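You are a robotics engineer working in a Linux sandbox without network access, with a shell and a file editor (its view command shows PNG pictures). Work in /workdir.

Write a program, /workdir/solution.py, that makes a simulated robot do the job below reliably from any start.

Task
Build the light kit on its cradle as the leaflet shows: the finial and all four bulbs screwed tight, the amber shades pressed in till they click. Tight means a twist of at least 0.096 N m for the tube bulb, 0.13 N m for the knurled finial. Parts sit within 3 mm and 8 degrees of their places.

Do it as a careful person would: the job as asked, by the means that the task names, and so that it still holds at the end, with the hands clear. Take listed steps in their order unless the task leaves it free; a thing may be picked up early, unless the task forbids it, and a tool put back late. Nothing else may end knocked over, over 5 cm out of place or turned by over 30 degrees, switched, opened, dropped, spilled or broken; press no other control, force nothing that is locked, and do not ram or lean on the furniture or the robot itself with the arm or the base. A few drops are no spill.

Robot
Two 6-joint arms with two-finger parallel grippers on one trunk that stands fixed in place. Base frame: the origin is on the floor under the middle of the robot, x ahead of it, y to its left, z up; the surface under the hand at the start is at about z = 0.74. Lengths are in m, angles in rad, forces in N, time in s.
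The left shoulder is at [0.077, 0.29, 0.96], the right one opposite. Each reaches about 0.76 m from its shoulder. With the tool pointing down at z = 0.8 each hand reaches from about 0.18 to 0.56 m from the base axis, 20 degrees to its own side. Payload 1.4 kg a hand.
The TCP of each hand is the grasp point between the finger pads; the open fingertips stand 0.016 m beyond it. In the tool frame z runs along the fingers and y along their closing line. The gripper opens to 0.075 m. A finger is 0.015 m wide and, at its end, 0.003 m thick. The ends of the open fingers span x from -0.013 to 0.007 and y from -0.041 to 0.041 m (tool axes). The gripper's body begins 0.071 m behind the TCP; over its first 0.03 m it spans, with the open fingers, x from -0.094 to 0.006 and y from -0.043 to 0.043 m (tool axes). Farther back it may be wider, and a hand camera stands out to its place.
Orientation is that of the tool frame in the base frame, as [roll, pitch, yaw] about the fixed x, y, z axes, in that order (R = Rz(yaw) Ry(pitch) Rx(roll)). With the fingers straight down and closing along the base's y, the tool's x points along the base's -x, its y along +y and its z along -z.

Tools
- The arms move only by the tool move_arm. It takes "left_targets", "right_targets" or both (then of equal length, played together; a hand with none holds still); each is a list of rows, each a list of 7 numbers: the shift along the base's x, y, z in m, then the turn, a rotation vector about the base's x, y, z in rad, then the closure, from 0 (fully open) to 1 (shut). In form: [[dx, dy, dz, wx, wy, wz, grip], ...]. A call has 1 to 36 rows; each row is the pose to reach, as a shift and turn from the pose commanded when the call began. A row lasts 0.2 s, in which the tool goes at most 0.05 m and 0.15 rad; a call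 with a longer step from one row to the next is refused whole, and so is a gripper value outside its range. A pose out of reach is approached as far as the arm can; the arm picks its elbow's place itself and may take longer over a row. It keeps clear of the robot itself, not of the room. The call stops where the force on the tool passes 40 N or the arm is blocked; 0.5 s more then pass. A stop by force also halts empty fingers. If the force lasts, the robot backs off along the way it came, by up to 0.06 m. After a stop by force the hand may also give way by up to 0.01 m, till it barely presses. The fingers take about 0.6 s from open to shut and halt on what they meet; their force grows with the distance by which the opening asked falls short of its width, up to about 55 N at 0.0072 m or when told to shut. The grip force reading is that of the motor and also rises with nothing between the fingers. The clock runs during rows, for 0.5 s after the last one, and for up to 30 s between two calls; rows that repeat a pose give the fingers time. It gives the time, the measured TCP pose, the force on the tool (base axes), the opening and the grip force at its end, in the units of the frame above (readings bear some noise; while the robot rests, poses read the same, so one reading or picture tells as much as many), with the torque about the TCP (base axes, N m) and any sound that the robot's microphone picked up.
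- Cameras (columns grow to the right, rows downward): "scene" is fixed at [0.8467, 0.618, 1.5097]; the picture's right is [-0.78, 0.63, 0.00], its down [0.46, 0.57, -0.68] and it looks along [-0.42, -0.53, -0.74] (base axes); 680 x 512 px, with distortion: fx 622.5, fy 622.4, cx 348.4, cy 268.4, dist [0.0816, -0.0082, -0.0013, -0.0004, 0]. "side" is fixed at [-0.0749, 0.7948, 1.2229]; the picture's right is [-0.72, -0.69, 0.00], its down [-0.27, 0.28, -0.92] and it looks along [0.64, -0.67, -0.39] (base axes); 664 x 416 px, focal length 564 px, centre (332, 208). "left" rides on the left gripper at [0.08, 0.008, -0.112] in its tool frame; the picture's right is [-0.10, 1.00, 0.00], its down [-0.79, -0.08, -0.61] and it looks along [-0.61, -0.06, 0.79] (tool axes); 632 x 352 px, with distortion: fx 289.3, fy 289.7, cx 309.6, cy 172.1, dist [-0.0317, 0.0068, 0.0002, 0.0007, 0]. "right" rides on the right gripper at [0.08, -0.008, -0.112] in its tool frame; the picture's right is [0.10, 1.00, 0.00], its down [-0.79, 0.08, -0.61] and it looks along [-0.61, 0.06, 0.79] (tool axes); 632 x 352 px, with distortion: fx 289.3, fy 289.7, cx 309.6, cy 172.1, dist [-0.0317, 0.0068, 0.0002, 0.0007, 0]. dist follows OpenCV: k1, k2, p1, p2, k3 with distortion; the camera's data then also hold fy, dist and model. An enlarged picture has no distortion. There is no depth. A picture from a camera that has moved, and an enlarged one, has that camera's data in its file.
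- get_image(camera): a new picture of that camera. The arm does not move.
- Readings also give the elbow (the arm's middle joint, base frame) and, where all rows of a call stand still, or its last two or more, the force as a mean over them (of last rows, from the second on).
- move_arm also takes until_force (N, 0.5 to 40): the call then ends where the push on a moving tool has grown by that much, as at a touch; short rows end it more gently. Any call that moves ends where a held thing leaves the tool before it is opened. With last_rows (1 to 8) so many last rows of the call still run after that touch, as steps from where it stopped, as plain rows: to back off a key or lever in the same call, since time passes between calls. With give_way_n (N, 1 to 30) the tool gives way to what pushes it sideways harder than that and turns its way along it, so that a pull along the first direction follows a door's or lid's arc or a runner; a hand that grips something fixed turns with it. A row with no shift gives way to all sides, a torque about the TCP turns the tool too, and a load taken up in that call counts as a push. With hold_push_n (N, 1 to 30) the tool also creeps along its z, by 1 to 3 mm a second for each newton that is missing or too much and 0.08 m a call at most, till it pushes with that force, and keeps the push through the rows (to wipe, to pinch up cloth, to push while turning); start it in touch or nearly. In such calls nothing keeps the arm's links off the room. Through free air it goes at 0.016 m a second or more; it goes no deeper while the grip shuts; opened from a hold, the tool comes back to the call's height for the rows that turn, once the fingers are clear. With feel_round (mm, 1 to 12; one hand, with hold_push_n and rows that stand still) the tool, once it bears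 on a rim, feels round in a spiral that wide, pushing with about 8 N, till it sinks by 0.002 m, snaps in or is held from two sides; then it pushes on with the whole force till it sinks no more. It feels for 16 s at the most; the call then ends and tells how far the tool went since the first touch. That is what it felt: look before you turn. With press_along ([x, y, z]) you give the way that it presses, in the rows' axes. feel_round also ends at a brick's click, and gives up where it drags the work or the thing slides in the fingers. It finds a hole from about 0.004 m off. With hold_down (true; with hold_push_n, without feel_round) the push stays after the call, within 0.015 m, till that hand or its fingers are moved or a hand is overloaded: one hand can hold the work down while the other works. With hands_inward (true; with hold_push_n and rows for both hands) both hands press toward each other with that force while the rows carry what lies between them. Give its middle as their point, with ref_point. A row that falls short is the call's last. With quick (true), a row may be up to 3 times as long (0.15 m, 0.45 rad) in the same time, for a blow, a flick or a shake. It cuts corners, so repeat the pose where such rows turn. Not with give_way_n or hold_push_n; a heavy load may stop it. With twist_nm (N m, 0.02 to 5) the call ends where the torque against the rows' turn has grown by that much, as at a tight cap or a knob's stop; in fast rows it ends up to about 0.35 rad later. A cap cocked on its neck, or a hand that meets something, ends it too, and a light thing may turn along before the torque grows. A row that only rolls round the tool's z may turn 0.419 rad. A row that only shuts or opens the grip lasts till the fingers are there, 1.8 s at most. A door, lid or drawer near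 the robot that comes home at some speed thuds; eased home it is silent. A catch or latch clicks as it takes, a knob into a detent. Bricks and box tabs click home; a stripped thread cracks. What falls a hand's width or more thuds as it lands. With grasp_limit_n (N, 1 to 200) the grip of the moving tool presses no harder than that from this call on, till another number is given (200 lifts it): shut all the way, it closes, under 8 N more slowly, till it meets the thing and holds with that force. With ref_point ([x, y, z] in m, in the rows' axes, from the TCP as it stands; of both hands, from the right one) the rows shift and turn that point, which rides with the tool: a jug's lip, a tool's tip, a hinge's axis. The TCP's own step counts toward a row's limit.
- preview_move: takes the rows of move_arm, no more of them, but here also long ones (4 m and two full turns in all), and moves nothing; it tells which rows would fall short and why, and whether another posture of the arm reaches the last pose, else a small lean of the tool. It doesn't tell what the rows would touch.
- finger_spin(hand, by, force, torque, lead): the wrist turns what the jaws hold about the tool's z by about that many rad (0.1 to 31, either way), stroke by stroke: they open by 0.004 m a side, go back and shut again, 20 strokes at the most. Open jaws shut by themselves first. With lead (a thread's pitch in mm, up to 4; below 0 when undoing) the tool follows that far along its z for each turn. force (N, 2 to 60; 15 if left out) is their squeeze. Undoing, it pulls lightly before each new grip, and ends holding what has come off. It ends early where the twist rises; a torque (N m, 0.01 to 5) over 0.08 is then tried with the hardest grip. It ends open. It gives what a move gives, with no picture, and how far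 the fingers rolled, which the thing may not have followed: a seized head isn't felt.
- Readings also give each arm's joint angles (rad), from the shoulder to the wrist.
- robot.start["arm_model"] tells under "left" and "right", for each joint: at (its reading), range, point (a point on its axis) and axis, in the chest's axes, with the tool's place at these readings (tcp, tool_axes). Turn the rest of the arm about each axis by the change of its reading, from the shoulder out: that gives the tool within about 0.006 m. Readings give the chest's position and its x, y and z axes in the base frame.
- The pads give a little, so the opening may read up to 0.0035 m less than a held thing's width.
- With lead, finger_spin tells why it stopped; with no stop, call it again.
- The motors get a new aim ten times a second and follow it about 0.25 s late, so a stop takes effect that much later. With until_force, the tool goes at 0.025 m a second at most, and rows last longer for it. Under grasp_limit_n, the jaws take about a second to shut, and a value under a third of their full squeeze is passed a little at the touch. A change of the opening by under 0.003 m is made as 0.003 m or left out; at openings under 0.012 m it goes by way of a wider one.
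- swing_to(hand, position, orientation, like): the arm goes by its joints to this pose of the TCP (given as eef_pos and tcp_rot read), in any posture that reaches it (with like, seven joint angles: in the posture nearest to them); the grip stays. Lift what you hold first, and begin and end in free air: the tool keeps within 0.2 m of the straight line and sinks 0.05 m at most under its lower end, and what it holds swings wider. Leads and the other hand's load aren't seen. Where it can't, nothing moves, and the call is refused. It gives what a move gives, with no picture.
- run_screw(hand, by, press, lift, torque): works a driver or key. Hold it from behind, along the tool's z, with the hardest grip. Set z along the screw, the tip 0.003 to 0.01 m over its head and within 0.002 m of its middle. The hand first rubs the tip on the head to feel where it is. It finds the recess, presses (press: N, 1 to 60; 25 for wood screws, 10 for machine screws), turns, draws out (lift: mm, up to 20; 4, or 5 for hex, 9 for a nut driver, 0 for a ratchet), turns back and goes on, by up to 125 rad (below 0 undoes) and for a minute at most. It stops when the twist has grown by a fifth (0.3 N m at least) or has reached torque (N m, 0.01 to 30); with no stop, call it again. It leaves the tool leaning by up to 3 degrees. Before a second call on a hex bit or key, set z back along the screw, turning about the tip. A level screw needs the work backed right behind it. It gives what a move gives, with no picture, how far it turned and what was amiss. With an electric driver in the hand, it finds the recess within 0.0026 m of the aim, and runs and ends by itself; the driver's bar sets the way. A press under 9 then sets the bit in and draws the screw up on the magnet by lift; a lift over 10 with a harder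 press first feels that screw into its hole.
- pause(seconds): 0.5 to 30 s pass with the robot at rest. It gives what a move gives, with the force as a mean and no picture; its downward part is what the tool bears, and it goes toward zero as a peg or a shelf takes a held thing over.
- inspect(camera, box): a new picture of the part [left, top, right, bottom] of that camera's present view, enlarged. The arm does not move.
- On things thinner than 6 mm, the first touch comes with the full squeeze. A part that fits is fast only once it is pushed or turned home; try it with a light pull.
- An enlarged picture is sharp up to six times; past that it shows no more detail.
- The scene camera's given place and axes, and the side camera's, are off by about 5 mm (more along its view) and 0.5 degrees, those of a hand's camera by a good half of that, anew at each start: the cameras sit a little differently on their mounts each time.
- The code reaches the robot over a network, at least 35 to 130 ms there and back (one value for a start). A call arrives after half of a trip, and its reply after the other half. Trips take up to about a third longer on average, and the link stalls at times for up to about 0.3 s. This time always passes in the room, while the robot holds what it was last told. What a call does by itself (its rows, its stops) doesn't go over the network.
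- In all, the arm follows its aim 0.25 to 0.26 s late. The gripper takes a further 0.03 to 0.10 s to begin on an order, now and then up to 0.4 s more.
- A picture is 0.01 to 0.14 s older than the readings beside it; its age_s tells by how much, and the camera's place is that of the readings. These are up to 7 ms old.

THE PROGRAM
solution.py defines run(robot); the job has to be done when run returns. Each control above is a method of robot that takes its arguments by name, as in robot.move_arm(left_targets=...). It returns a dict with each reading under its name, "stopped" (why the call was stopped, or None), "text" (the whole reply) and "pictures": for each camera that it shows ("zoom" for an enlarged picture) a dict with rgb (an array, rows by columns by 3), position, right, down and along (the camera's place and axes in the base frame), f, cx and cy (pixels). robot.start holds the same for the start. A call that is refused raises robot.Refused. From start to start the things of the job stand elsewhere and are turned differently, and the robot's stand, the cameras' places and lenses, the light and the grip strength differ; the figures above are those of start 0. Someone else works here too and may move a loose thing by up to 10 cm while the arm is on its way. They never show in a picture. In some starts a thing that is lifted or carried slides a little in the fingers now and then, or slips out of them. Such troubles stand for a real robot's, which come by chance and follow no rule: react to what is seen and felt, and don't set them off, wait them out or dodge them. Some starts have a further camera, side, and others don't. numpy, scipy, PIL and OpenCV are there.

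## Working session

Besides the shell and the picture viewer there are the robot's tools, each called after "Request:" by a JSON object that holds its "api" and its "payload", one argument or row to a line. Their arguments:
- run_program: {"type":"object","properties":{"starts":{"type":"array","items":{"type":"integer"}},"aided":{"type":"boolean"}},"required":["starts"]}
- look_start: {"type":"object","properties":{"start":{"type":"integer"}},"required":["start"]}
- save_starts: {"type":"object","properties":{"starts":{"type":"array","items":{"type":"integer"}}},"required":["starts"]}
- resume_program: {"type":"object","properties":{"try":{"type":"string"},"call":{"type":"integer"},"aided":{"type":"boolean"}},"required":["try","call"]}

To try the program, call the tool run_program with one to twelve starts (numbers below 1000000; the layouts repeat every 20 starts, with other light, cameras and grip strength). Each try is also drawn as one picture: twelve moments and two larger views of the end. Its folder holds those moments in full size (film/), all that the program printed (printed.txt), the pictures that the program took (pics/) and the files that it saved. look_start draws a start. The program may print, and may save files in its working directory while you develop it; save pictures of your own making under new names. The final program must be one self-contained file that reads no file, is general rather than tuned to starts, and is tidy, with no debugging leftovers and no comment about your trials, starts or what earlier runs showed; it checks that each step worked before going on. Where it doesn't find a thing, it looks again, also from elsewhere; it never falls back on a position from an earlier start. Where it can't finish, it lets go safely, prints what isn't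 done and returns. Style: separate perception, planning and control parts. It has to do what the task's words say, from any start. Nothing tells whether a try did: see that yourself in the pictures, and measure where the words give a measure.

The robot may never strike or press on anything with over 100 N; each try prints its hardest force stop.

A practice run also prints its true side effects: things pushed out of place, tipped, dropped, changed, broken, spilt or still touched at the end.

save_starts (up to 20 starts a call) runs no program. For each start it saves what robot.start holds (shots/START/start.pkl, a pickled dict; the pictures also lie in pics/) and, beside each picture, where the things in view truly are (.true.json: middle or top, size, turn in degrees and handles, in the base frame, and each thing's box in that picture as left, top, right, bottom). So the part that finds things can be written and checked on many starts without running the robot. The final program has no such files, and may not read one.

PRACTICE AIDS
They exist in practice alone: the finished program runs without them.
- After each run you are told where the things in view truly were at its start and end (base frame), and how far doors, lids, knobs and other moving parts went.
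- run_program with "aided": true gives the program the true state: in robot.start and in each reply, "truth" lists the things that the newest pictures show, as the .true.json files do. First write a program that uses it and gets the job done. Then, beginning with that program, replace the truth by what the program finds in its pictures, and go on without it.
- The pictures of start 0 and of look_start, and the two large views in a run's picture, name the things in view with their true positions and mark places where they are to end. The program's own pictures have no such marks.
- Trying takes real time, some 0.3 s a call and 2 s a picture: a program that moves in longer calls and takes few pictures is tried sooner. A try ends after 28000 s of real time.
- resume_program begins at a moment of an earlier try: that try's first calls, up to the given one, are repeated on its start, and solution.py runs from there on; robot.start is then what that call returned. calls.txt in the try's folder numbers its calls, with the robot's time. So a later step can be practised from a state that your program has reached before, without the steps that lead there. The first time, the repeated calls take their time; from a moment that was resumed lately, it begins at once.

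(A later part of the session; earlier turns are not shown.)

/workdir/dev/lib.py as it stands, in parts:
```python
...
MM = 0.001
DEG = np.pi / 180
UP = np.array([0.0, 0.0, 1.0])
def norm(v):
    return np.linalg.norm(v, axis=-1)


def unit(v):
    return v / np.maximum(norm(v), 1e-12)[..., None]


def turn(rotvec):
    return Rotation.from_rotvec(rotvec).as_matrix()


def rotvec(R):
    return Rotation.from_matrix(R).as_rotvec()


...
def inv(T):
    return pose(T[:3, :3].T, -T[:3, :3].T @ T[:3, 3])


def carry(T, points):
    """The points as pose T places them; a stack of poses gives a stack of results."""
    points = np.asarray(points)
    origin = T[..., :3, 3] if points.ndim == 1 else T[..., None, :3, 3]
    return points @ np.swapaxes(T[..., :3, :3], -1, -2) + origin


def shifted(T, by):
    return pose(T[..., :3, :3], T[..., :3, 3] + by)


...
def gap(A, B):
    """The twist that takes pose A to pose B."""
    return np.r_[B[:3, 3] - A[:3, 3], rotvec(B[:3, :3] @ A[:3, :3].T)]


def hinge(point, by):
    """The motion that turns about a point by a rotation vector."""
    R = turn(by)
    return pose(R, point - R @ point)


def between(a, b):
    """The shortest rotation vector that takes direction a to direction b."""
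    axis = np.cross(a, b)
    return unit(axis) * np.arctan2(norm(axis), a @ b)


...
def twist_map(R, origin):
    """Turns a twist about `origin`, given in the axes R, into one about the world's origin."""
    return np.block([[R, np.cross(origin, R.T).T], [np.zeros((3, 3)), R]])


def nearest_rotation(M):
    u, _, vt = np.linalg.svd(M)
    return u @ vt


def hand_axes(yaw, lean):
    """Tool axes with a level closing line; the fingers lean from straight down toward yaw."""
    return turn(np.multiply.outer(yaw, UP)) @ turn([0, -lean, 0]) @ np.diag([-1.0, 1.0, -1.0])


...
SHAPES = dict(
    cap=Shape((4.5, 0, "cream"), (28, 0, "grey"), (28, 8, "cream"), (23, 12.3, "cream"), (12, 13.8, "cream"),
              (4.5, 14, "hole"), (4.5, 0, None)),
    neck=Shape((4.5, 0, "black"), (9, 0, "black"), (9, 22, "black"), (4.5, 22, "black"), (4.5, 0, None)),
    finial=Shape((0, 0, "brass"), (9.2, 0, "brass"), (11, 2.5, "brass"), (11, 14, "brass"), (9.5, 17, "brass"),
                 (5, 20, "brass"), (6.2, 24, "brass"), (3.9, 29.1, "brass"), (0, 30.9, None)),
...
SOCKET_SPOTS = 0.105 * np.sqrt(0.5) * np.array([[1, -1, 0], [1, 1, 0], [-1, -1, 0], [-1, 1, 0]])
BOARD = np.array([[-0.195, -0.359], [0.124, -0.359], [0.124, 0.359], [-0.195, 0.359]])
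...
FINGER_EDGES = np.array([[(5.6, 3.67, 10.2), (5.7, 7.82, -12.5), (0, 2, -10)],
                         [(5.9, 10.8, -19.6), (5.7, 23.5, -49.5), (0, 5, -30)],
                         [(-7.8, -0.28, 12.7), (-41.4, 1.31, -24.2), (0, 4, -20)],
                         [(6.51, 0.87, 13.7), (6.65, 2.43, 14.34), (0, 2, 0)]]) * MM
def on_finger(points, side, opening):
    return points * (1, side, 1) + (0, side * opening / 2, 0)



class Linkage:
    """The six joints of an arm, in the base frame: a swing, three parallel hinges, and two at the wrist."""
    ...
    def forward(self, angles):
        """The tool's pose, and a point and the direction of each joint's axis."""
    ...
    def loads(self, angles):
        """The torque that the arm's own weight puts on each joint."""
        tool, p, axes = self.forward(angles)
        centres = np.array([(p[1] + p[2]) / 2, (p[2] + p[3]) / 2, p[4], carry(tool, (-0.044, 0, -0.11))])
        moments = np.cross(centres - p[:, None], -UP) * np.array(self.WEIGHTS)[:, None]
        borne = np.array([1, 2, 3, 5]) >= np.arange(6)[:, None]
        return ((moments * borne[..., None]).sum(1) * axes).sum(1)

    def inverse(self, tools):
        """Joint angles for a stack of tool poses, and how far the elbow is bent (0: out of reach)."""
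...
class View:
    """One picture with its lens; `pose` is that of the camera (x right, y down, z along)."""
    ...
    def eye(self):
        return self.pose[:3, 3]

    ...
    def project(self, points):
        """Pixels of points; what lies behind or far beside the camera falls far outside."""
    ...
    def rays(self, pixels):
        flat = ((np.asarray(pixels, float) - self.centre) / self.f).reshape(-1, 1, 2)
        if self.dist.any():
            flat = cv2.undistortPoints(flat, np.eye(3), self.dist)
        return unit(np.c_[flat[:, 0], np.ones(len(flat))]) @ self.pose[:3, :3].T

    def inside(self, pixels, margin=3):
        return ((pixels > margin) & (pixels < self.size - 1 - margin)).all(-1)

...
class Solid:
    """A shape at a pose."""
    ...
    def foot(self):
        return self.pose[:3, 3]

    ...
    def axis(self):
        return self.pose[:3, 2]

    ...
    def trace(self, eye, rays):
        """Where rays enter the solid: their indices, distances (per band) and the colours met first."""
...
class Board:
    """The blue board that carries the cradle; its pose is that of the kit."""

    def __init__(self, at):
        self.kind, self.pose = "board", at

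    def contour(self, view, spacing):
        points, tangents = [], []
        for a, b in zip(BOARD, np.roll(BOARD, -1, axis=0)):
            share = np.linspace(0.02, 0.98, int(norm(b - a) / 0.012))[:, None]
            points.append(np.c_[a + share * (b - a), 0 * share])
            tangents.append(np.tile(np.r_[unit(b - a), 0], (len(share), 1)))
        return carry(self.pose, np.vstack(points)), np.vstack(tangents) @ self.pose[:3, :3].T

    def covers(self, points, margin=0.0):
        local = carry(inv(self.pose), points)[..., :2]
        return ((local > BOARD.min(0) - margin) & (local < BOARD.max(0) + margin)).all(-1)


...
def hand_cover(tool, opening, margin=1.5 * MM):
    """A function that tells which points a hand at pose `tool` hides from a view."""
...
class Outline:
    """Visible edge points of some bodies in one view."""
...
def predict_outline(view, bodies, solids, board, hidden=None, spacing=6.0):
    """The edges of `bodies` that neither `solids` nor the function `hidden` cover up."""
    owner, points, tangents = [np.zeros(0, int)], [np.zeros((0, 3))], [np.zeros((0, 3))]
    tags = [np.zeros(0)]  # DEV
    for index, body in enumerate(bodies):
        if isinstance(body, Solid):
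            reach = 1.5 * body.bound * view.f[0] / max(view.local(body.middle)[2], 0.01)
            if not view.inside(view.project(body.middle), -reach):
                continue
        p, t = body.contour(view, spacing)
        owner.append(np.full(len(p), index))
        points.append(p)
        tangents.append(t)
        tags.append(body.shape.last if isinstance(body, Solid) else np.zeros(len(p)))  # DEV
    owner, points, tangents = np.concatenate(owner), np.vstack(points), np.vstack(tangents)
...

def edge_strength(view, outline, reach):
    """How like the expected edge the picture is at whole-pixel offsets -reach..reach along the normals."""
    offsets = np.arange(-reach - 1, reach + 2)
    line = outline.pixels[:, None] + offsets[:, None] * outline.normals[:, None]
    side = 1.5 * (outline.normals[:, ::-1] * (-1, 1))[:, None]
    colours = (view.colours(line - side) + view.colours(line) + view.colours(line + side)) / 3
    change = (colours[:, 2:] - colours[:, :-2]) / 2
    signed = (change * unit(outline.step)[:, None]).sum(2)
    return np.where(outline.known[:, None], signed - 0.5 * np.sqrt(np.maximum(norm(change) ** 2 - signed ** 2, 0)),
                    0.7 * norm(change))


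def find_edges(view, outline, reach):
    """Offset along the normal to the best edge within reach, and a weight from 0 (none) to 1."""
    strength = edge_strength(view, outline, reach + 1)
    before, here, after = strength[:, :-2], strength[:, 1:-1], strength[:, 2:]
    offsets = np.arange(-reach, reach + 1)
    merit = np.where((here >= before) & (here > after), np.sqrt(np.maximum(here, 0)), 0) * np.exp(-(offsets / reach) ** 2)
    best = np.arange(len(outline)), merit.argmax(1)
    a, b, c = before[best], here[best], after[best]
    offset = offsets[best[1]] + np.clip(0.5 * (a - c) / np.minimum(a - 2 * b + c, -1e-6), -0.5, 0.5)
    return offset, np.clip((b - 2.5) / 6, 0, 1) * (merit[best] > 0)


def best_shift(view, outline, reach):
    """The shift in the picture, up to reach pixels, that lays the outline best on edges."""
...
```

```bash
cd /workdir && python3 - <<'E'
s=open('dev/s3_vision.py').read()
s=s.replace('''def find_edges(view, outline, reach):
    """Offset along the normal to the best edge within reach, and a weight from 0 (none) to 1."""
    strength = edge_strength(view, outline, reach + 1)
    before, here, after = strength[:, :-2], strength[:, 1:-1], strength[:, 2:]
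    offsets = np.arange(-reach, reach + 1)
    merit = np.where((here >= before) & (here > after), np.sqrt(np.maximum(here, 0)), 0) * np.exp(-(offsets / reach) ** 2)
''','''def find_edges(view, outline, reach):
    """Offset along the normal to the best edge within each point's reach, and a weight from 0 (none) to 1."""
    widest = int(np.ceil(reach.max()))
    strength = edge_strength(view, outline, widest + 1)
    before, here, after = strength[:, :-2], strength[:, 1:-1], strength[:, 2:]
    offsets = np.arange(-widest, widest + 1)
    share = np.abs(offsets) / np.ceil(reach)[:, None]
    merit = ((here >= before) & (here > after) & (share <= 1)) * np.sqrt(np.maximum(here, 0)) * np.exp(-share ** 2)
''')
s=s.replace('''def edge_strength(view''','''def finger_outline(view, tool, opening):
    """The straight edges of the dark fingers of a hand at pose `tool`."""
    points, tangents, within = [], [], []
    for side, (index, count) in itertools.product((-1, 1), enumerate((12, 14, 16 * (opening > 0.04), 3))):
        a, b, inner = carry(tool, on_finger(FINGER_EDGES[index], side, opening))
        points += list(np.linspace(a, b, count))
        tangents += [unit(b - a)] * count
        within += [inner] * count
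    points, count = np.array(points), len(points)
    pixels = view.project(points)
    normals = unit(view.project(points + 1e-4 * np.array(tangents)) - pixels)[:, ::-1] * (1, -1)
    normals *= np.sign(((pixels - view.project(within)) * normals).sum(1))[:, None]
    outline = Outline(np.zeros(count, int), points, pixels, normals, np.ones((count, 3)), np.ones(count, bool))
    return outline[view.inside(pixels)]


def edge_strength(view''')
s=s.replace('''    def __init__(self, at):
        self.kind, self.pose = "board", at

    def contour''','''    kind = "board"

    def __init__(self, at):
        self.pose = at

    def contour''').replace('''of the kit."""

    kind''','''of the kit."""
    kind''')
s=s.replace("if isinstance(body, Solid):\n            reach","if isinstance(body, Solid):\n            reach")
open('dev/s3_vision.py','w').write(s)
E
cat > dev/s4_belief.py <<'E'


# ============================================================================
# Perception: what the program believes about the kit, the parts and the arms
# ============================================================================
# All poses from here on are in the kit's frame, in which the board's top is z = 0.


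def spread(shift_mm, turn_degrees):
    """Standard deviations of a pose; each argument is one number or three."""
    return np.r_[np.broadcast_to(shift_mm, 3) * MM, np.broadcast_to(turn_degrees, 3) * DEG]


class Belief:
    """The joint covariance of small corrections to a set of frames."""

    def __init__(self):
        self.frames, self.cov = [], np.zeros((0, 0))

    def enrol(self, frame, sigma):
        self.frames.append(frame)
        self.cov = block_diag(self.cov, np.diag(np.square(sigma)))
        return np.arange(len(self.cov) - len(sigma), len(self.cov))

    def fade(self, slot, sigma, kept=0.0):
        """Forgets all but the share `kept` of what is known about some corrections."""
        self.cov[slot] *= kept
        self.cov[:, slot] *= kept
        self.loosen(slot, sigma * np.sqrt(1 - kept ** 2))

    def loosen(self, slot, sigma):
        self.cov[slot, slot] += np.square(sigma)

    def refresh(self):
        for frame in self.frames:
            frame.refresh()

    def correct(self, step):
        for frame in self.frames:
            frame.correct(step[frame.slot])
            frame.refresh()


class Frame:
    """An uncertain pose within a parent frame; its corrections turn it about the point `pivot`."""

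    def __init__(self, belief, parent, local, sigma, pivot=(0, 0, 0)):
        self.belief, self.parent, self.local, self.pivot = belief, parent, local, pivot
        self.slot = belief.enrol(self, sigma)
        self.refresh()

    @property
    def above(self):
        return np.eye(4) if self.parent is None else self.parent.pose

    def refresh(self):
        self.pose = self.above @ self.local

    def correct(self, step):
        self.local = shifted(hinge(carry(self.local, self.pivot), step[3:]) @ self.local, step[:3])

    def own_twists(self):
        return twist_map(self.above[:3, :3], carry(self.pose, self.pivot))

    def twists(self):
        """How the frame moves with each of the belief's corrections."""
        result = np.zeros((6, len(self.belief.cov))) if self.parent is None else self.parent.twists()
        result[:, self.slot] = self.own_twists()
        return result

    def put(self, at, sigma, parent=None, pivot=(0, 0, 0)):
        """Starts afresh from the pose `at`."""
        self.parent, self.pivot = parent, pivot
        self.local = inv(self.above) @ at
        self.belief.fade(self.slot, sigma)
        self.belief.refresh()


class Thing(Frame, Solid):
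    """A solid whose pose is estimated. `support` is the share of its outline that the last look confirmed."""

    def __init__(self, belief, kind, at, sigma):
        Solid.__init__(self, kind, at)
        Frame.__init__(self, belief, None, at, sigma)
        self.support = np.nan


class BoardFrame(Frame, Board):
    """The board, which may lie a little off its usual place under the kit."""


class Joints(Frame):
    """The tool's pose as the motors read it, corrected for each joint's offset, sag, play and drift."""
    PLAY = 0.004
    DRIFT = np.array([1.0, 1.0, 1.0, 2.0, 2.0, 2.0]) * 0.001
    SAG = np.array([0, 0, 0, 0.012, 0.025, 0])

    def __init__(self, belief, parent, linkage):
        self.linkage, self.angles, self.slack = linkage, linkage.rest, np.zeros(6)
        self.reading, self.terms = linkage.home, np.zeros((4, 6))
        self.terms[1] = self.SAG
        self.factors = np.array([np.ones(6), linkage.loads(self.angles), self.slack, np.ones(6)])
        sigma = np.r_[np.full(6, 0.025), 0.002 + self.SAG / 2, np.full(6, 0.002), self.DRIFT]
        super().__init__(belief, parent, linkage.home, sigma)

    @property
    def errors(self):
        return (self.factors * self.terms).sum(0)

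    def read(self, angles, reading):
        travel, self.angles, self.reading = angles - self.angles, angles, reading
        self.slack = np.clip(self.slack + 2 * travel / self.PLAY, -1, 1)
        self.factors[1:3] = self.linkage.loads(angles), self.slack
        kept = 0.97 * np.exp(-np.abs(travel).sum())
        self.terms[3] *= kept
        self.belief.fade(self.slot[-6:], self.DRIFT, kept)
        self.belief.refresh()

    def refresh(self):
        true, self.points, self.axes = self.linkage.forward(self.angles + self.errors)
        self.local = true @ inv(self.linkage.forward(self.angles)[0]) @ self.reading
        super().refresh()

    def correct(self, step):
        self.terms += step.reshape(4, 6)

    def own_twists(self):
        screws = twist_map(self.above[:3, :3], self.above[:3, 3]) @ np.c_[np.cross(self.points, self.axes), self.axes].T
        return np.hstack([screws * factor for factor in self.factors])


def read_tool(reply, name):
    return pose(Rotation.from_euler("xyz", reply[name + "_tcp_rot"]).as_matrix(), reply[name + "_eef_pos"])


class Arm:
    """Where an arm's fingers and its camera truly are."""

    def __init__(self, belief, base, name, start):
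        chest = pose(nearest_rotation(np.array(start["chest axes"]).T), start["chest position"])
        self.name, self.linkage = name, Linkage(start["arm_model"][name], chest)
        self.given_mount = inv(read_tool(start, name)) @ View(start["pictures"][name]).pose
        self.foot = Frame(belief, base, np.eye(4), spread(5, 0.9), self.linkage.points[0])
        self.joints = Joints(belief, self.foot, self.linkage)
        self.tool = Frame(belief, self.joints, np.eye(4), spread(3, 2.5))
        self.camera = Frame(belief, self.tool, self.given_mount, spread(4, 0.3))
        self.read(start)

    def read(self, reply):
        self.opening = reply[self.name + "_grip_width"]
        self.joints.read(np.array(reply[self.name + "_joint angles"])[Linkage.JOINTS], read_tool(reply, self.name))

    def read_view(self, view):
        self.joints.read(self.joints.angles, view.pose @ inv(self.given_mount))

    @property
    def shoulder(self):
        return carry(self.foot.pose, self.linkage.points[0])

    def angles_for(self, tools):
        """The joint readings at a stack of true tool poses, leaving out sag; and the elbow's bend."""
        angles, bend = self.linkage.inverse(inv(self.foot.pose) @ tools @ inv(self.tool.local))
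        return angles - self.joints.terms[0], bend - self.joints.terms[0, 2]

    def readings_for(self, tools):
        """The tool's readings at a stack of true tool poses."""
        readings = []
        for tool, angles in zip(tools, self.angles_for(tools)[0]):
            sag = self.joints.terms[1] * self.linkage.loads(angles)
            error = self.linkage.forward(angles + self.joints.terms[0])[0] @ inv(self.linkage.forward(angles - sag)[0])
            readings.append(inv(self.foot.pose @ error) @ tool @ inv(self.tool.local))
        return readings


@dataclass
class Sight:
    """A view, the frame of its camera, some bodies, and a function that predicts their outline in it."""
    view: View
    camera: Frame
    bodies: list
    predict: callable


def match_outline(sight, cov, narrowing):
    """Finds the edges near one sight's outline.

    Gives, for each body seen: the body, its twists against the camera, the information
    matrix and vector about that twist, and how well each of its points was confirmed.
    """
    view = sight.view
    view.pose = sight.camera.pose
    outline = sight.predict(view)
    if not len(outline):
        return []
    pull = view.pull(outline.points, outline.normals)
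    lever, f = np.c_[pull, np.cross(outline.points, pull)], view.f[0]
    twists = {k: sight.bodies[k].twists() - sight.camera.twists() for k in np.unique(outline.owner)}
    doubt = np.zeros(len(outline))
    for k, twist in twists.items():
        own = outline.owner == k
        doubt[own] = np.sqrt(((lever[own] @ (twist @ cov @ twist.T)) * lever[own]).sum(1))
    tolerance = 1 + 0.2 * MM * norm(pull)
    reach = np.maximum(np.minimum(3 * doubt, 0.048 * f) * narrowing, 2 * tolerance)
    offset, weight = find_edges(view, outline, np.minimum(reach, 16))
    confirmed = np.minimum(2 * weight, 1) * (np.abs(offset) < reach / 2)
    weight = 0.4 * weight * (reach <= 16) / (1 + (4 * offset / reach) ** 2)
    matches = []
    for k, twist in twists.items():
        own = outline.owner == k
        weighted = lever[own].T * weight[own] * np.clip(5 * confirmed[own].mean() - 0.75, 0, 1)
        middle = outline.points[own].mean(0)
        misfit = twist_map(np.eye(3), middle) @ np.c_[np.diag(spread(0.12, 0.2)), np.r_[0.003 * (middle - view.eye), 0, 0, 0]]
        soften = np.linalg.inv(np.eye(6) + weighted @ lever[own] @ misfit @ misfit.T)
        matches.append((sight.bodies[k], twist, soften @ weighted @ lever[own], soften @ weighted @ offset[own],
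                        confirmed[own]))
    return matches


def fit(belief, sights, rounds=8):
    """Corrects the belief till the outlines lie on the pictures' edges; tells how well each body was confirmed."""
    prior, total = np.linalg.inv(belief.cov), np.zeros(len(belief.cov))
    for narrowing in np.geomspace(1, 0.1, rounds):
        information, vector, confirmed = prior.copy(), -prior @ total, {}
        for sight in sights:
            for body, twist, matrix, pull, marks in match_outline(sight, belief.cov, narrowing):
                used = np.flatnonzero(twist.any(0))
                information[np.ix_(used, used)] += twist[:, used].T @ matrix @ twist[:, used]
                vector += twist.T @ pull
                confirmed[body] = np.r_[confirmed.get(body, []), marks]
        step = np.linalg.solve(information, vector)
        belief.correct(step)
        total += step
    cov = np.linalg.inv(information)
    belief.cov = (cov + cov.T) / 2
    return confirmed


def aim_camera(belief, sight, reach):
    """Corrects the belief by the shift in the picture, of up to `reach` pixels, that fits the outline best."""
    view = sight.view
    view.pose = sight.camera.pose
    outline = sight.predict(view)
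    if len(outline) < 30:
        return
    middle = outline.pixels.mean(0)
    expected, seen = view.rays([middle, middle + best_shift(view, outline, reach)])
    point = view.eye + expected * np.median(norm(outline.points - view.eye))
    across = np.eye(3) - np.outer(expected, expected)
    lever = across @ np.c_[np.eye(3), np.cross(np.eye(3), point).T] @ -sight.camera.twists()
    gain = belief.cov @ lever.T @ np.linalg.inv(lever @ belief.cov @ lever.T + np.eye(3) * (3 * MM) ** 2)
    belief.correct(gain @ (seen - expected) * norm(point - view.eye))


class Scene:
    """The kit, its parts and the two arms, kept up to date from readings and pictures."""
    FIXED = spread(0.05, 0.05)
    STANDING = spread((2, 2, 0.1), 0.1)

    def __init__(self, robot, kit):
        """`kit` is a first guess at the kit's pose in the robot's base frame."""
        self.robot, self.belief = robot, Belief()
        self.base = Frame(self.belief, None, inv(kit), spread((12, 12, 4), (0.3, 0.3, 2)), kit[:3, 3])
        self.arms = {name: Arm(self.belief, self.base, name, robot.start) for name in ("left", "right")}
        self.board = BoardFrame(self.belief, None, np.eye(4), spread((0.5, 0.5, 0.05), (0.02, 0.02, 0.1)))
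        self.things = []
        for kind, spot in [("body", 0 * UP), ("stud", 0 * UP)] + [("socket", spot) for spot in SOCKET_SPOTS]:
            self.add(kind, pose(p=spot), self.FIXED)

    def add(self, kind, at, sigma):
        self.things.append(Thing(self.belief, kind, at, sigma))
        return self.things[-1]

    def read(self, reply):
        for arm in self.arms.values():
            arm.read(reply)

    def hidden(self, view, points):
        return np.any([hand_cover(arm.tool.pose, arm.opening)(view, points) for arm in self.arms.values()], 0)

    def picture(self, arm, box=None):
        reply = self.robot.get_image(camera=arm.name) if box is None else \
            self.robot.inspect(camera=arm.name, box=[int(side) for side in box])
        view = View(next(iter(reply["pictures"].values())))
        arm.read_view(view)
        view.pose = arm.camera.pose
        return view

    def close_up(self, arm, view, points):
        """An enlarged picture of the part of `view` that shows some points."""
        pixels = view.project(points)
        half = np.clip((np.ptp(pixels, axis=0) / view.size).max() * 0.6, 0.1, 0.5) * view.size
        middle = np.clip((pixels.min(0) + pixels.max(0)) / 2, half, view.size - half)
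        return self.picture(arm, np.r_[middle - half, middle + half])

    def sight(self, arm, view):
        bodies = self.things + [self.board]
        return Sight(view, arm.camera, bodies,
                     lambda seen: predict_outline(seen, bodies, self.things, self.board, self.hidden))

    def look(self, arm, focus=None):
        """Takes a picture, and an enlarged one of the points `focus`; tells what share of all outlines they confirm."""
        views = [self.picture(arm)]
        if focus is not None:
            views.append(self.close_up(arm, views[0], focus))
        sights = [self.sight(arm, view) for view in views]
        turning = arm.camera.twists()[3:]
        if np.trace(turning @ self.belief.cov @ turning.T) > (1.2 * DEG) ** 2:
            aim_camera(self.belief, sights[0], 45)
        confirmed = fit(self.belief, sights)
        for thing in self.things:
            marks = confirmed.get(thing, [])
            thing.support = np.mean(marks) if len(marks) >= 15 else np.nan
        DEV.looked(self, arm, sights, confirmed)  # DEV
        return np.concatenate([[0.0], *confirmed.values()]).mean()

    def look_at_fingers(self, arm):
        """Finds out more about where the hand's camera sits against its fingers."""
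        view = self.picture(arm)
        tips = carry(arm.tool.pose, np.array([(0, -45, 16), (0, 45, 16), (-35, 0, -24)]) * MM)
        sights = [Sight(seen, arm.camera, [arm.tool], lambda v: finger_outline(v, arm.tool.pose, arm.opening))
                  for seen in (view, self.close_up(arm, view, tips))]
        confirmed = fit(self.belief, sights)
        DEV.looked(self, arm, sights, confirmed)  # DEV
E
cat > dev/s5_plan.py <<'E'


# ============================================================================
# Planning
# ============================================================================


@dataclass
class Grip:
    """How a kind of part is held."""
    heights: tuple      # mm above its foot at which the pads may meet it, the best first
    floor: float        # mm above its foot under which the fingers stay
    force: float        # N


GRIPS = dict(cap=Grip((5,), 1.5, 20), neck=Grip((13,), 3, 15), finial=Grip((9,), 1.5, 20), cup=Grip((8,), 1.5, 15),
             sleeve=Grip((26,), 15, 12), bulb=Grip((48,), 25, 15), shade=Grip((82, 65), 30, 20))
FINGER_ROOM = 7 * MM
TABLE = -9 * MM


def grasp_pose(kind, height, yaw, lean):
    """The tool's pose about an upright part whose foot is at the origin."""
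    axes = hand_axes(yaw, lean)
    tip_drop = (16 * np.cos(lean) + 7 * abs(np.sin(lean))) * MM
    along_pad = max(0.0, (GRIPS[kind].floor * MM + tip_drop - height) / np.cos(lean))
    return pose(axes, UP * height - axes[..., 2] * along_pad)


def open_width(kind):
    return min(2 * (SHAPES[kind].radius + FINGER_ROOM), 0.075)


def wire_points(corners, spacing):
    """Points along the lines between all pairs of corners."""
    return np.vstack([np.linspace(a, b, 2 + int(norm(b - a) / spacing)) for a, b in itertools.combinations(corners, 2)])


def hand_points(opening):
    """Points that stand for the hand, its camera and the wrist, in tool axes."""
    fingers = [wire_points(on_finger(block, side, opening), spacing * MM)
               for block, spacing in zip(FINGER_BLOCKS, (6, 15)) for side in (-1, 1)]
    camera = np.array(list(itertools.product((66, 102), (-24, 24), (-134, -98)))) * MM
    stick = np.array(list(itertools.product((-10, 70), (-14, 14), (-108,)))) * MM
    rail = np.array(list(itertools.product((-80, 7), (-70, 70), (-70,)))) * MM
    return np.vstack(fingers + [wire_points(corners, 12 * MM) for corners in (camera, stick, rail)])


def solid_points(solid):
    """Points on a solid's widest parts and its ends."""
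    around = np.arange(16) * np.pi / 8
    rings = [np.c_[r * np.cos(around), r * np.sin(around), z + 0 * around] for r, z in zip(solid.shape.r, solid.shape.z)]
    return carry(solid.pose, np.vstack(rings))


class Relief:
    """How high things stand over each spot of the table, with their sides pushed out by a margin."""
    CORNER, CELLS = np.array([-0.55, -0.85]), (900, 1700)

    def __init__(self, solids, margin):
        x, y = (self.CORNER[k] + np.arange(self.CELLS[k]) * MM for k in (0, 1))
        self.top = np.full(self.CELLS, TABLE, np.float32)
        (near, right), (far, left) = BOARD.min(0) - margin, BOARD.max(0) + margin
        self.top[np.ix_((x > near) & (x < far), (y > right) & (y < left))] = 0
        self.top[:, (y < right - 0.04) | (y > left + 0.08)] = 0.04
        leaflet = x - (BOARD[:, 0].max() + 0.015 - margin)
        self.top = np.maximum(self.top, np.where(leaflet > 0, np.minimum(0.02 + 2.5 * leaflet, 0.3), TABLE)[:, None],
                              dtype=np.float32)
        discs = []
        for solid in solids:
            r, z = solid.shape.r, solid.shape.z
            share = np.linspace(0, len(r) - 1, 1 + (len(r) - 1) * (1 if solid.axis[2] > 0.99 else 6))
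            for radius, height in zip(*(np.interp(share, np.arange(len(r)), values) for values in (r, z))):
                centre = solid.foot + solid.axis * height
                discs.append((centre[2] + radius * norm(solid.axis[:2]), *centre[:2], radius + margin))
        for top, *centre, radius in sorted(discs):
            cv2.circle(self.top, self.cell(np.array(centre))[::-1].tolist(), round(radius / MM), top, -1)

    def cell(self, spots):
        return np.clip(np.round((spots - self.CORNER) / MM).astype(int), 0, np.array(self.CELLS) - 1)

    def headroom(self, tools, points):
        """How far each of a stack of tool poses could sink before one of its points met something."""
        placed = carry(tools, points)
        cell = self.cell(placed[..., :2])
        return (placed[..., 2] - self.top[cell[..., 0], cell[..., 1]]).min(-1)


def joint_room(arm, tools):
    """How far, in rad, the arm stays from its limits and from a stretched elbow at each of a stack of poses."""
    angles, bend = arm.angles_for(tools)
    low, high = arm.linkage.range.T
    return np.minimum(np.minimum(angles - low, high - angles).min(1), (bend - 0.4) / 2)


YAWS = np.arange(-160, 161, 5) * DEG
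LEANS = np.arange(0, 56, 5) * DEG
HOVER = 20 * MM


class Site:
    """A spot at which a part is taken or set down, with what stands round it."""

    def __init__(self, kind, foot, rise, solids):
        """`rise` is how far the hand has to go up to get clear of the spot."""
        self.kind, self.foot, self.rise = kind, foot, rise
        solids = solids + [Solid(kind, pose(p=foot))]
        self.tight, self.wide = Relief(solids, 3 * MM), Relief(solids, 10 * MM)
        self.points = hand_points(open_width(kind))
        self.bulk = self.points[self.points[:, 2] < -0.045]

    def costs(self, arm, height, lean):
        """What it costs to work here at each of YAWS; inf where the hand doesn't fit or the arm doesn't reach."""
        tools = shifted(grasp_pose(self.kind, height, YAWS, lean), self.foot)
        room = np.minimum(joint_room(arm, tools), joint_room(arm, shifted(tools, UP * self.rise)))
        cost = np.full(len(YAWS), np.inf)
        ok = np.flatnonzero(room > 0.08)
        if len(ok):
            tools, outward = tools[ok], self.foot - arm.shoulder
            fits = (self.tight.headroom(tools, self.points) > 0.5 * MM) & (self.tight.headroom(tools, self.bulk) > 4 * MM)
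            cramped = np.clip(1 - self.wide.headroom(tools, self.bulk) / (10 * MM), 0, 1)
            cost[ok] = np.where(fits, cramped + 5 * np.maximum(0.25 - room[ok], 0)
                                + 0.3 * (YAWS[ok] - np.arctan2(outward[1], outward[0])) ** 2, np.inf)
        return cost


def widest_sweep(costs):
    """The ends, as yaws, of the longest run of yaws that can all be used."""
    runs = [list(run) for usable, run in itertools.groupby(range(len(YAWS)), lambda k: costs[k] < np.inf) if usable]
    run = max(runs, key=len, default=[0])
    return YAWS[run[0]], YAWS[run[-1]]


@dataclass
class Transfer:
    """How one arm takes a part and sets it down."""
    cost: float
    arm: Arm
    height: float
    lean: float
    take_yaw: float
    put_yaw: float
    sweep: tuple


def plan_transfer(arms, source, target, screwed=False):
    """The best way for one of the arms to bring a part from one site to another, or None."""
    best = None
    for arm, (rank, height), lean in itertools.product(arms, enumerate(GRIPS[source.kind].heights), LEANS):
        put = target.costs(arm, height * MM, lean)
        if put.min() == np.inf:
            continue
        take, sweep = source.costs(arm, height * MM, lean), widest_sweep(put)
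        cost = take.min() + put.min() + 0.3 * rank + 1.5 * lean ** 2
        if screwed:
            cost += 1.5 / (sweep[1] - sweep[0]) if sweep[1] - sweep[0] > 35 * DEG else np.inf
        if cost < (best.cost if best else np.inf):
            best = Transfer(cost, arm, height * MM, lean, YAWS[take.argmin()], YAWS[put.argmin()], sweep)
    return best


def yaw_of(tool):
    return np.arctan2(-tool[0, 1], tool[1, 1])


def blend(start, goal, shares):
    """Poses between two others; the yaw never passes through the backward direction."""
    yaws = yaw_of(start), yaw_of(goal)
    a, b = (turn(-yaw * UP) @ T[:3, :3] for yaw, T in zip(yaws, (start, goal)))
    shares = np.asarray(shares)[:, None]
    axes = turn((yaws[0] + shares * (yaws[1] - yaws[0])) * UP) @ turn(shares * rotvec(b @ a.T)) @ a
    return pose(axes, start[:3, 3] + shares * (goal[:3, 3] - start[:3, 3]))


def plan_route(start, goal, points, solids):
    """Poses that lead straight up from `start`, in a low arch over everything, and straight down to `goal`."""
    shares = np.linspace(0, 1, 60)
    route = blend(start, goal, shares)
    needed = route[:, 2, 3] + np.maximum(15 * MM - Relief(solids, 15 * MM).headroom(route, points), 0)
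    corners = np.vstack([np.c_[shares, needed], (0.5, -10)])
    arch = np.sort(ConvexHull(corners).vertices)[:-1]
    route[:, 2, 3] = np.interp(shares, *corners[arch].T)
    return np.concatenate([[start], route, [goal]])


def pace(route, speed, turning):
    """Poses along a route, one for each row: at most `speed` m and `turning` rad apart, slower at its ends."""
    steps = np.array([gap(a, b) for a, b in zip(route, route[1:])])
    clock = np.r_[0, np.cumsum(np.maximum(norm(steps[:, :3]) / speed, norm(steps[:, 3:]) / turning) + 1e-9)]
    rows = np.arange(int(np.ceil(clock[-1] + 1.5 * min(clock[-1] / 2, 1) ** 2)))
    pushes = np.minimum(np.minimum(rows + 1.5, rows[::-1] + 1.5) / 3, 1)
    times = np.cumsum(pushes) / pushes.sum() * clock[-1]
    index = np.minimum(np.searchsorted(clock, times) - 1, len(steps) - 1)
    return np.array([moved(route[k], steps[k] * (t - clock[k]) / (clock[k + 1] - clock[k])) for k, t in zip(index, times)])
E
cat > dev/s6_control.py <<'E'


# ============================================================================
# Control
# ============================================================================


class Hand:
    """Moves one hand to true poses in the kit's frame."""

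    def __init__(self, robot, scene, name):
        self.robot, self.scene, self.name, self.arm = robot, scene, name, scene.arms[name]
        self.closure, self.part, self.reply = 0.0, None, robot.start

    @property
    def pose(self):
        return self.arm.tool.pose

    @property
    def force(self):
        """The force on the tool in the kit's axes."""
        reading = self.reply.get(self.name + "_mean force", self.reply[self.name + "_contact_force"])
        return self.scene.base.pose[:3, :3] @ reading

    def send(self, shifts, **options):
        """Plays rows of six numbers with the present grip; tells why they were stopped, or None."""
        rows = [[*map(float, shift), self.closure] for shift in shifts]
        self.reply = self.robot.move_arm(**{self.name + "_targets": rows}, **options)
        self.scene.read(self.reply)
        DEV.moved(self, rows, options)  # DEV
        return self.reply["stopped"]

    def follow(self, poses, **options):
        """Goes through poses, one a row; tells why it was stopped, or None."""
        readings = self.arm.readings_for(np.concatenate([[self.pose], poses]))
        for first in range(0, len(poses), 36):
            stop = self.send([gap(readings[first], T) for T in readings[first + 1:first + 37]], **options)
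            if stop:
                return stop
        return None

    def glide(self, goal, speed=0.015, **options):
        """Goes straight to a pose."""
        return self.follow(pace([self.pose, goal], speed, 0.1), **options)

    def travel(self, goal):
        """Goes to a pose over everything that stands in between."""
        points = hand_points(self.arm.opening)
        if self.part:
            points = np.vstack([points, carry(inv(self.pose), solid_points(self.part))])
        others = [thing for thing in self.scene.things if thing is not self.part]
        return self.follow(pace(plan_route(self.pose, goal, points, others), 0.03, 0.12))

    def settle(self, goal, sideways=0.6 * MM, upward=1.5 * MM, tries=5):
        """Corrects the soft arm's place till it is near enough to a pose."""
        for _ in range(tries):
            error = gap(self.pose, goal)
            if norm(error[:2]) < sideways and abs(error[2]) < upward and norm(error[3:]) < 0.7 * DEG:
                return True
            self.glide(goal)
        return False

    def wait(self, rows=2, **options):
        return self.send(np.zeros((rows, 6)), **options)

    def open(self, width):
        self.closure = float(np.clip(1 - width / 0.075, 0, 1))
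        self.wait(1)

    def squeeze(self, force):
        self.closure = 1.0
        self.wait(1, grasp_limit_n=force)
E
cat > dev/devkit.py <<'E'
import pickle, os, sys, time, json
np.set_printoptions(precision=2, suppress=True, linewidth=170)
class Proxy:
    def __init__(s, robot): s._r = robot; s.start = robot.start; s.Refused = robot.Refused; s.calls = 0; s.truth = dict(robot.start).get('truth'); s.time = robot.start['time']
    def __getattr__(s, name):
        f = getattr(s._r, name)
        def call(**kw):
            r = f(**kw); s.calls += 1
            if r.get('truth') is not None: s.truth = r['truth']
            s.time = r.get('time', s.time)
            return r
        return call
class Dev:
    robot = None; n = 0; verbose = 1; images = True; log = []
    def wrap(s, robot): s.robot = Proxy(robot); return s.robot
    def say(s, *a): print('[%d %.0fs]' % (s.robot.calls, s.robot.time), *a, flush=True)
    def looked(s, scene, arm, sights, confirmed):
        s.n += 1
        allm = np.concatenate([[0.], *confirmed.values()])
        low = ['%s%.2f' % (getattr(b, 'kind', 'tool'), np.mean(m)) for b, m in confirmed.items() if len(m) >= 15 and (np.mean(m) < 0.4 or b.parent is not None)]
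        if s.verbose: s.say('look', s.n, arm.name, '%d pts %.2f' % (len(allm), allm.mean()), *low)
        if not s.images: return
        ims = []
        for g in sights:
            v = g.view; v.pose = g.camera.pose; o = g.predict(v); im = v.rgb.astype(np.uint8).copy()
            for p in o.pixels: cv2.circle(im, tuple(np.round(p * 16).astype(int).tolist()), 14, (255, 0, 0), -1, cv2.LINE_AA, 4)
            ims.append(cv2.resize(im, (632, 352)))
        cv2.imwrite('look%03d.jpg' % s.n, np.hstack(ims)[:, :, ::-1], [cv2.IMWRITE_JPEG_QUALITY, 88])
    def moved(s, hand, rows, options):
        r = hand.reply; h = hand.name
        if s.verbose > 1 or r['stopped'] or 'reach' in r['text'] or 'sound' in r['text']:
            extra = [l for l in r['text'].split('\n') if not l.startswith(('left_', 'right_', 'time', 'chest', 'left joints', 'right joints'))]
            s.say(h[0], len(rows), 'rows', hand.pose[:3, 3] * 1000, 'F', hand.force, 'T', np.array(r[h + '_ft_torque']), 'w %.1f g %.0f' % (r[h + '_grip_width'] * 1000, r[h + '_gripper_force']), options or '', *[e[:150] for e in extra])
    def save(s, obj, tag=''):
        class P(pickle.Pickler):
            def persistent_id(p, o):
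                if isinstance(o, type) and globals().get(o.__name__) is o: return ('cls', o.__name__)
                if isinstance(o, Shape): return ('shape', [k for k, v in SHAPES.items() if v is o][0])
                if o is s.robot: return ('robot', '')
                if isinstance(o, dict) and 'pictures' in o and 'text' in o: return ('reply', {k: v for k, v in o.items() if k != 'pictures'})
        with open('ck%04d.pkl' % s.robot.calls, 'wb') as f: P(f).dump((obj, s.robot.calls, s.n))
        s.say('checkpoint', tag)
    def load(s, path):
        class U(pickle.Unpickler):
            def persistent_load(u, pid): return {'cls': lambda n: globals()[n], 'shape': lambda n: SHAPES[n], 'robot': lambda n: s.robot, 'reply': lambda d: d}[pid[0]](pid[1])
        obj, calls, s.n = U(open(path, 'rb')).load()
        if s.robot: s.robot.calls = calls
        return obj
DEV = Dev()
def nominal(scene):
    c = np.array([.523, .16]); parts = {}
    def add(k, x, y, z=0.):
        t = scene.add(k, pose(p=(x - c[0], y - c[1], z)), spread((1, 1, .1), .1)); parts.setdefault(k, []).append(t)
    add('cap', .383, .16); add('neck', .383, .228); add('finial', .383, .092)
    for x in (.503, .593):
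        for y in (-.11, -.02): add('cup', x, y)
    for y in (.296, .354, .412, .47): add('sleeve', .413, y)
    for y in (.035, -.028, -.091, -.154): add('bulb', .413, y, .003); add('holder', .413, y)
    for x in (.498, .593):
        for y in (.335, .43): add('shade', x, y)
    return parts
E
cat > dev/build.py <<'E'
import glob,sys,re,os
os.chdir(os.path.dirname(os.path.abspath(__file__)))
def build(extra=None,final=False,out='../solution.py'):
    src=''.join(open(f).read() for f in sorted(glob.glob('s[0-9]_*.py')))
    if final: src=''.join(l for l in src.splitlines(True) if not l.rstrip().endswith('# DEV'))
    for e in extra or []: src+='\n\n'+open(e).read()
    open(out,'w').write(src.rstrip()+'\n')
if __name__=='__main__':
    a=sys.argv[1:]
    build(['devkit.py'],out='lib.py')
    if a==['final']: build(final=True)
    elif a: build(['devkit.py']+[x for x in a if x!='dev'])
E
python3 dev/build.py; cat > dev/t.py <<'E'
from lib import *
import time
class Fake:
    Refused=Exception
    def __init__(s,st): s.start=st
st=pickle.load(open('/workdir/shots/0/start.pkl','rb'))
rb=DEV.wrap(Fake(st)); sc=Scene(rb,pose(p=(.523,.16,.749))); P=nominal(sc); arms=list(sc.arms.values())
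def plan(part,foot,entry,screwed=False,go=True):
    t=time.time(); others=[x for x in sc.things if x is not part]; k=part.kind
    src=Site(k,part.foot,part.shape.height*0+0.04,others); dst=Site(k,np.array(foot),entry-foot[2]+0.012,others)
    p=plan_transfer(arms,src,dst,screwed)
    print(k,part.foot[:2]*1000,'->',np.array(foot)*1000,p and ('%.2f'%p.cost,p.arm.name,p.height,(np.array([p.lean,p.take_yaw,p.put_yaw,*p.sweep])/DEG).round().tolist()),'%.1fs'%(time.time()-t))
    if go: part.put(pose(p=foot),sc.STANDING)
plan(P['cap'][0],(0,0,.052),.0935); plan(P['neck'][0],(0,0,.066),.0935); plan(P['finial'][0],(0,0,.088),.0935,True)
for c in P['cup']:
    for s in SOCKET_SPOTS: plan(c,s+UP*.046,.084,go=False)
for c,s in zip(P['cup'],SOCKET_SPOTS): c.put(pose(p=s+UP*.046),sc.STANDING)
for c,s in zip(P['sleeve'],SOCKET_SPOTS): plan(c,s+UP*.048,.084)
for c,s in zip(P['bulb'][::-1],SOCKET_SPOTS): plan(c,s+UP*.0655,.084,True)
for c,s in zip([P['shade'][i] for i in (0,2,3,1)],SOCKET_SPOTS): plan(c,s+UP*.048,.142)
E
cd dev && python3 t.py
```

```text
cap [-140.    0.] -> [ 0.  0. 52.] ('0.17', 'left', 0.005, [15.0, -25.0, -15.0, -120.0, 85.0]) 0.2s
neck [-140.   68.] -> [ 0.  0. 66.] ('0.18', 'left', 0.013000000000000001, [20.0, -10.0, -15.0, -110.0, 75.0]) 0.2s
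finial [-140.  -68.] -> [ 0.  0. 88.] ('0.76', 'left', 0.009000000000000001, [25.0, -35.0, -15.0, -105.0, 75.0]) 0.2s
cup [ -20. -270.] -> [ 74.25 -74.25  46.  ] ('1.75', 'left', 0.008, [40.0, -85.0, -20.0, -70.0, -15.0]) 0.1s
cup [ -20. -270.] -> [74.25 74.25 46.  ] ('1.81', 'left', 0.008, [40.0, -85.0, 20.0, 15.0, 55.0]) 0.1s
cup [ -20. -270.] -> [-74.25 -74.25  46.  ] ('0.57', 'right', 0.008, [30.0, 65.0, 45.0, 0.0, 95.0]) 0.2s
cup [ -20. -270.] -> [-74.25  74.25  46.  ] ('1.75', 'left', 0.008, [40.0, -85.0, -10.0, -90.0, 75.0]) 0.2s
cup [ -20. -180.] -> [ 74.25 -74.25  46.  ] ('1.07', 'left', 0.008, [35.0, -5.0, -20.0, -60.0, -15.0]) 0.1s
cup [ -20. -180.] -> [74.25 74.25 46.  ] ('1.09', 'left', 0.008, [35.0, -5.0, 20.0, 15.0, 55.0]) 0.1s
cup [ -20. -180.] -> [-74.25 -74.25  46.  ] ('0.66', 'right', 0.008, [30.0, 85.0, 45.0, 0.0, 95.0]) 0.2s
cup [ -20. -180.] -> [-74.25  74.25  46.  ] ('1.03', 'left', 0.008, [35.0, -5.0, -10.0, -90.0, 75.0]) 0.2s
cup [  70. -270.] -> [ 74.25 -74.25  46.  ] None 0.1s
cup [  70. -270.] -> [74.25 74.25 46.  ] None 0.1s
cup [  70. -270.] -> [-74.25 -74.25  46.  ] ('0.41', 'right', 0.008, [30.0, 20.0, 45.0, 0.0, 95.0]) 0.2s
cup [  70. -270.] -> [-74.25  74.25  46.  ] None 0.2s
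cup [  70. -180.] -> [ 74.25 -74.25  46.  ] None 0.1s
cup [  70. -180.] -> [74.25 74.25 46.  ] None 0.1s
cup [  70. -180.] -> [-74.25 -74.25  46.  ] ('0.74', 'right', 0.008, [40.0, 35.0, 45.0, 10.0, 100.0]) 0.2s
cup [  70. -180.] -> [-74.25  74.25  46.  ] None 0.2s
sleeve [-110.  136.] -> [ 74.25 -74.25  48.  ] ('0.73', 'left', 0.026000000000000002, [40.0, 0.0, -20.0, -65.0, 25.0]) 0.1s
sleeve [-110.  194.] -> [74.25 74.25 48.  ] ('0.41', 'left', 0.026000000000000002, [30.0, 10.0, -5.0, -55.0, 45.0]) 0.1s
sleeve [-110.  252.] -> [-74.25 -74.25  48.  ] ('0.18', 'left', 0.026000000000000002, [20.0, 15.0, -30.0, -135.0, 80.0]) 0.2s
sleeve [-110.  310.] -> [-74.25  74.25  48.  ] ('0.20', 'left', 0.026000000000000002, [20.0, 40.0, -10.0, -115.0, 100.0]) 0.2s
bulb [-110. -314.] -> [ 74.25 -74.25  65.5 ] ('1.90', 'left', 0.048, [40.0, -20.0, -20.0, -60.0, 20.0]) 0.1s
bulb [-110. -251.] -> [74.25 74.25 65.5 ] ('1.38', 'left', 0.048, [35.0, -50.0, -5.0, -60.0, 45.0]) 0.1s
bulb [-110. -188.] -> [-74.25 -74.25  65.5 ] ('0.49', 'left', 0.048, [15.0, -45.0, -30.0, -140.0, 80.0]) 0.3s
bulb [-110. -125.] -> [-74.25  74.25  65.5 ] ('0.52', 'left', 0.048, [5.0, -75.0, -10.0, -125.0, 105.0]) 0.2s
shade [-25. 175.] -> [ 74.25 -74.25  48.  ] ('1.14', 'left', 0.082, [50.0, 5.0, -20.0, -60.0, -20.0]) 0.2s
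shade [ 70. 175.] -> [74.25 74.25 48.  ] ('0.84', 'left', 0.082, [40.0, 5.0, -20.0, -45.0, -15.0]) 0.2s
shade [ 70. 270.] -> [-74.25 -74.25  48.  ] ('0.50', 'left', 0.082, [30.0, 15.0, -30.0, -100.0, 45.0]) 0.3s
shade [-25. 270.] -> [-74.25  74.25  48.  ] ('0.10', 'left', 0.082, [15.0, 15.0, -10.0, -90.0, 75.0]) 0.3s
```

```bash
cd /workdir
cat > dev/exp_common.py <<'E'
def truth_of(thing):
    tr = DEV.robot.truth
    if not tr: return None
    items = tr if isinstance(tr, list) else sum([v if isinstance(v, list) else [v] for v in tr.values()], [])
    best = None
    for t in items:
        m = t.get('middle')
        if m is None or thing.kind not in json.dumps(t).lower(): continue
        d = np.array(m) - (.523, .16, .749) - thing.middle
        if best is None or norm(d) < norm(best): best = d
    return None if best is None else best * 1000
def tell(tag, part):
    DEV.say(tag, part.kind, 'foot', part.foot * 1000, 'tilt', part.axis[:2] / DEG, 'sup %.2f' % part.support, 'true-est', truth_of(part))
class Job:
    def __init__(s, robot):
        s.robot = robot
        s.scene = sc = Scene(robot, pose(p=(.523, .16, .749))); s.P = nominal(sc)
        s.hands = {n: Hand(robot, sc, n) for n in sc.arms}
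    def prepare(s, which=('left',)):
        sc = s.scene; L, R = s.hands['left'], s.hands['right']
        R.travel(pose(hand_axes(0, 0), (-.24, -.56, .25)))
        L.travel(pose(hand_axes(-10 * DEG, 0), (-.17, .05, .22)))
        sc.look(L.arm); sc.look(L.arm, solid_points(sc.things[0]))
        for w in (.075, .045, .022):
            L.open(w); sc.look_at_fingers(L.arm)
        L.open(.075)
        DEV.say('mount', gap(L.arm.given_mount, L.arm.camera.local) * 1000)
        for yaw, lean, p in ((-40, 20, (-.08, .05, .18)), (20, 30, (-.04, -.02, .18))):
            L.travel(pose(hand_axes(yaw * DEG, lean * DEG), p)); sc.look(L.arm, solid_points(sc.things[0]))
    def plan(s, part, foot, entry, screwed=False):
        others = [x for x in s.scene.things if x is not part]; k = part.kind
        p = plan_transfer([s.scene.arms['left']], Site(k, part.foot, .04, others), Site(k, np.array(foot), entry - foot[2] + .012, others), screwed)
        DEV.say(k, p.height, (np.array([p.lean, p.take_yaw, p.put_yaw, *p.sweep]) / DEG).round())
        return p
    def take(s, part, plan):
        sc = s.scene; hand = s.hands[plan.arm.name]; k = part.kind
        grasp = lambda up: shifted(grasp_pose(k, plan.height, plan.take_yaw, plan.lean), part.foot + UP * up)
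        rise = part.shape.height - (plan.height - 17 * MM) + 15 * MM
        hand.open(open_width(k)); hand.travel(grasp(rise))
        sc.look(hand.arm, solid_points(part)); tell('above', part)
        hand.settle(grasp(rise), 2 * MM, 6 * MM)
        hand.glide(grasp(7 * MM))
        sc.look(hand.arm, solid_points(part)); tell('near', part)
        ok = hand.settle(grasp(0), 0.8 * MM, 1 * MM)
        DEV.say('settled', ok, gap(grasp(0), hand.pose) * 1000)
        hand.squeeze(GRIPS[k].force)
        DEV.say('gripped', hand.arm.opening * 1000, hand.reply[hand.name + '_gripper_force'], hand.force)
        local = inv(hand.pose) @ part.pose; pivot = UP * plan.height
        local = hinge(carry(local, pivot), between(local[:3, 2], unit(local[:3, 2] * (1, 0, 1)))) @ local
        local = shifted(local, -carry(local, pivot) * (0, 1, 0))
        part.put(hand.pose @ local, spread((.7, .4, .7), (.4, 1.5, .4)), hand.arm.tool, pivot); hand.part = part
        hand.glide(shifted(hand.pose, UP * 25 * MM))
        sc.look(hand.arm, solid_points(part)); tell('lifted', part)
        DEV.say('hold change', gap(local, part.local) * 1000, 'w', hand.arm.opening * 1000)
        return hand
    def holding_at(s, hand, plan, foot, yaw):
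        axes = hand_axes(yaw, plan.lean); local = hand.part.local
        axes = turn(between(axes @ local[:3, 2], UP)) @ axes
        return pose(axes, foot - axes @ local[:3, 3])
    def present(s, hand, plan, foot, entry, yaw):
        sc = s.scene; part = hand.part
        at = lambda z: s.holding_at(hand, plan, np.r_[foot[:2], z], yaw)
        hand.travel(at(entry + 15 * MM))
        for up in (10, 4):
            sc.belief.loosen(part.slot, spread((.3, .1, .3), (.1, .5, .1)))
            sc.look(hand.arm, np.vstack([solid_points(part), np.r_[foot[:2], entry - .01]])); tell('over', part)
            ok = hand.settle(at(entry + up * MM), .6 * MM if up < 5 else 1.5 * MM, 2.5 * MM)
            DEV.say('settled', ok, gap(at(entry + up * MM), hand.pose) * 1000)
        return at
    def lower(s, hand, at, z, force=4):
        for _ in range(3):
            stop = hand.glide(at(z - 6 * MM), until_force=force)
            tell('down', hand.part); DEV.say(hand.force)
            if hand.part.foot[2] < z + 2 * MM: break
    def release(s, hand, foot):
        sc = s.scene; part = hand.part
        hand.open(open_width(part.kind)); hand.part = None
        part.put(pose(p=foot), spread((.5, .5, 1), .5))
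        hand.glide(shifted(hand.pose, UP * 25 * MM))
        sc.look(hand.arm, solid_points(part)); tell('released', part)
    def place(s, part, foot, entry):
        foot = np.array(foot, float); plan = s.plan(part, foot, entry); hand = s.take(part, plan)
        at = s.present(hand, plan, foot, entry, plan.put_yaw); s.lower(hand, at, foot[2]); s.release(hand, foot)
E
cat > dev/exp1.py <<'E'
def run(robot):
    robot = DEV.wrap(robot); job = Job(robot); P = job.P
    print(str(robot.truth)[:600])
    job.prepare(); DEV.save(job, 'prepared')
    job.place(P['cap'][0], (0, 0, .052), .0935); DEV.save(job, 'cap')
    job.place(P['neck'][0], (0, 0, .066), .0935); DEV.save(job, 'neck')
    part = P['finial'][0]; foot = np.array((0, 0, .088)); plan = job.plan(part, foot, .0935, True); hand = job.take(part, plan)
    at = job.present(hand, plan, foot, .0935, plan.sweep[1]); job.cur = plan; DEV.save(job, 'finial over')
    job.lower(hand, at, .088)
    job.scene.look(hand.arm, solid_points(part)); tell('on', part); DEV.save(job, 'finial on')
E
python3 dev/build.py dev exp_common.py exp1.py
```

```text
(no output)
```

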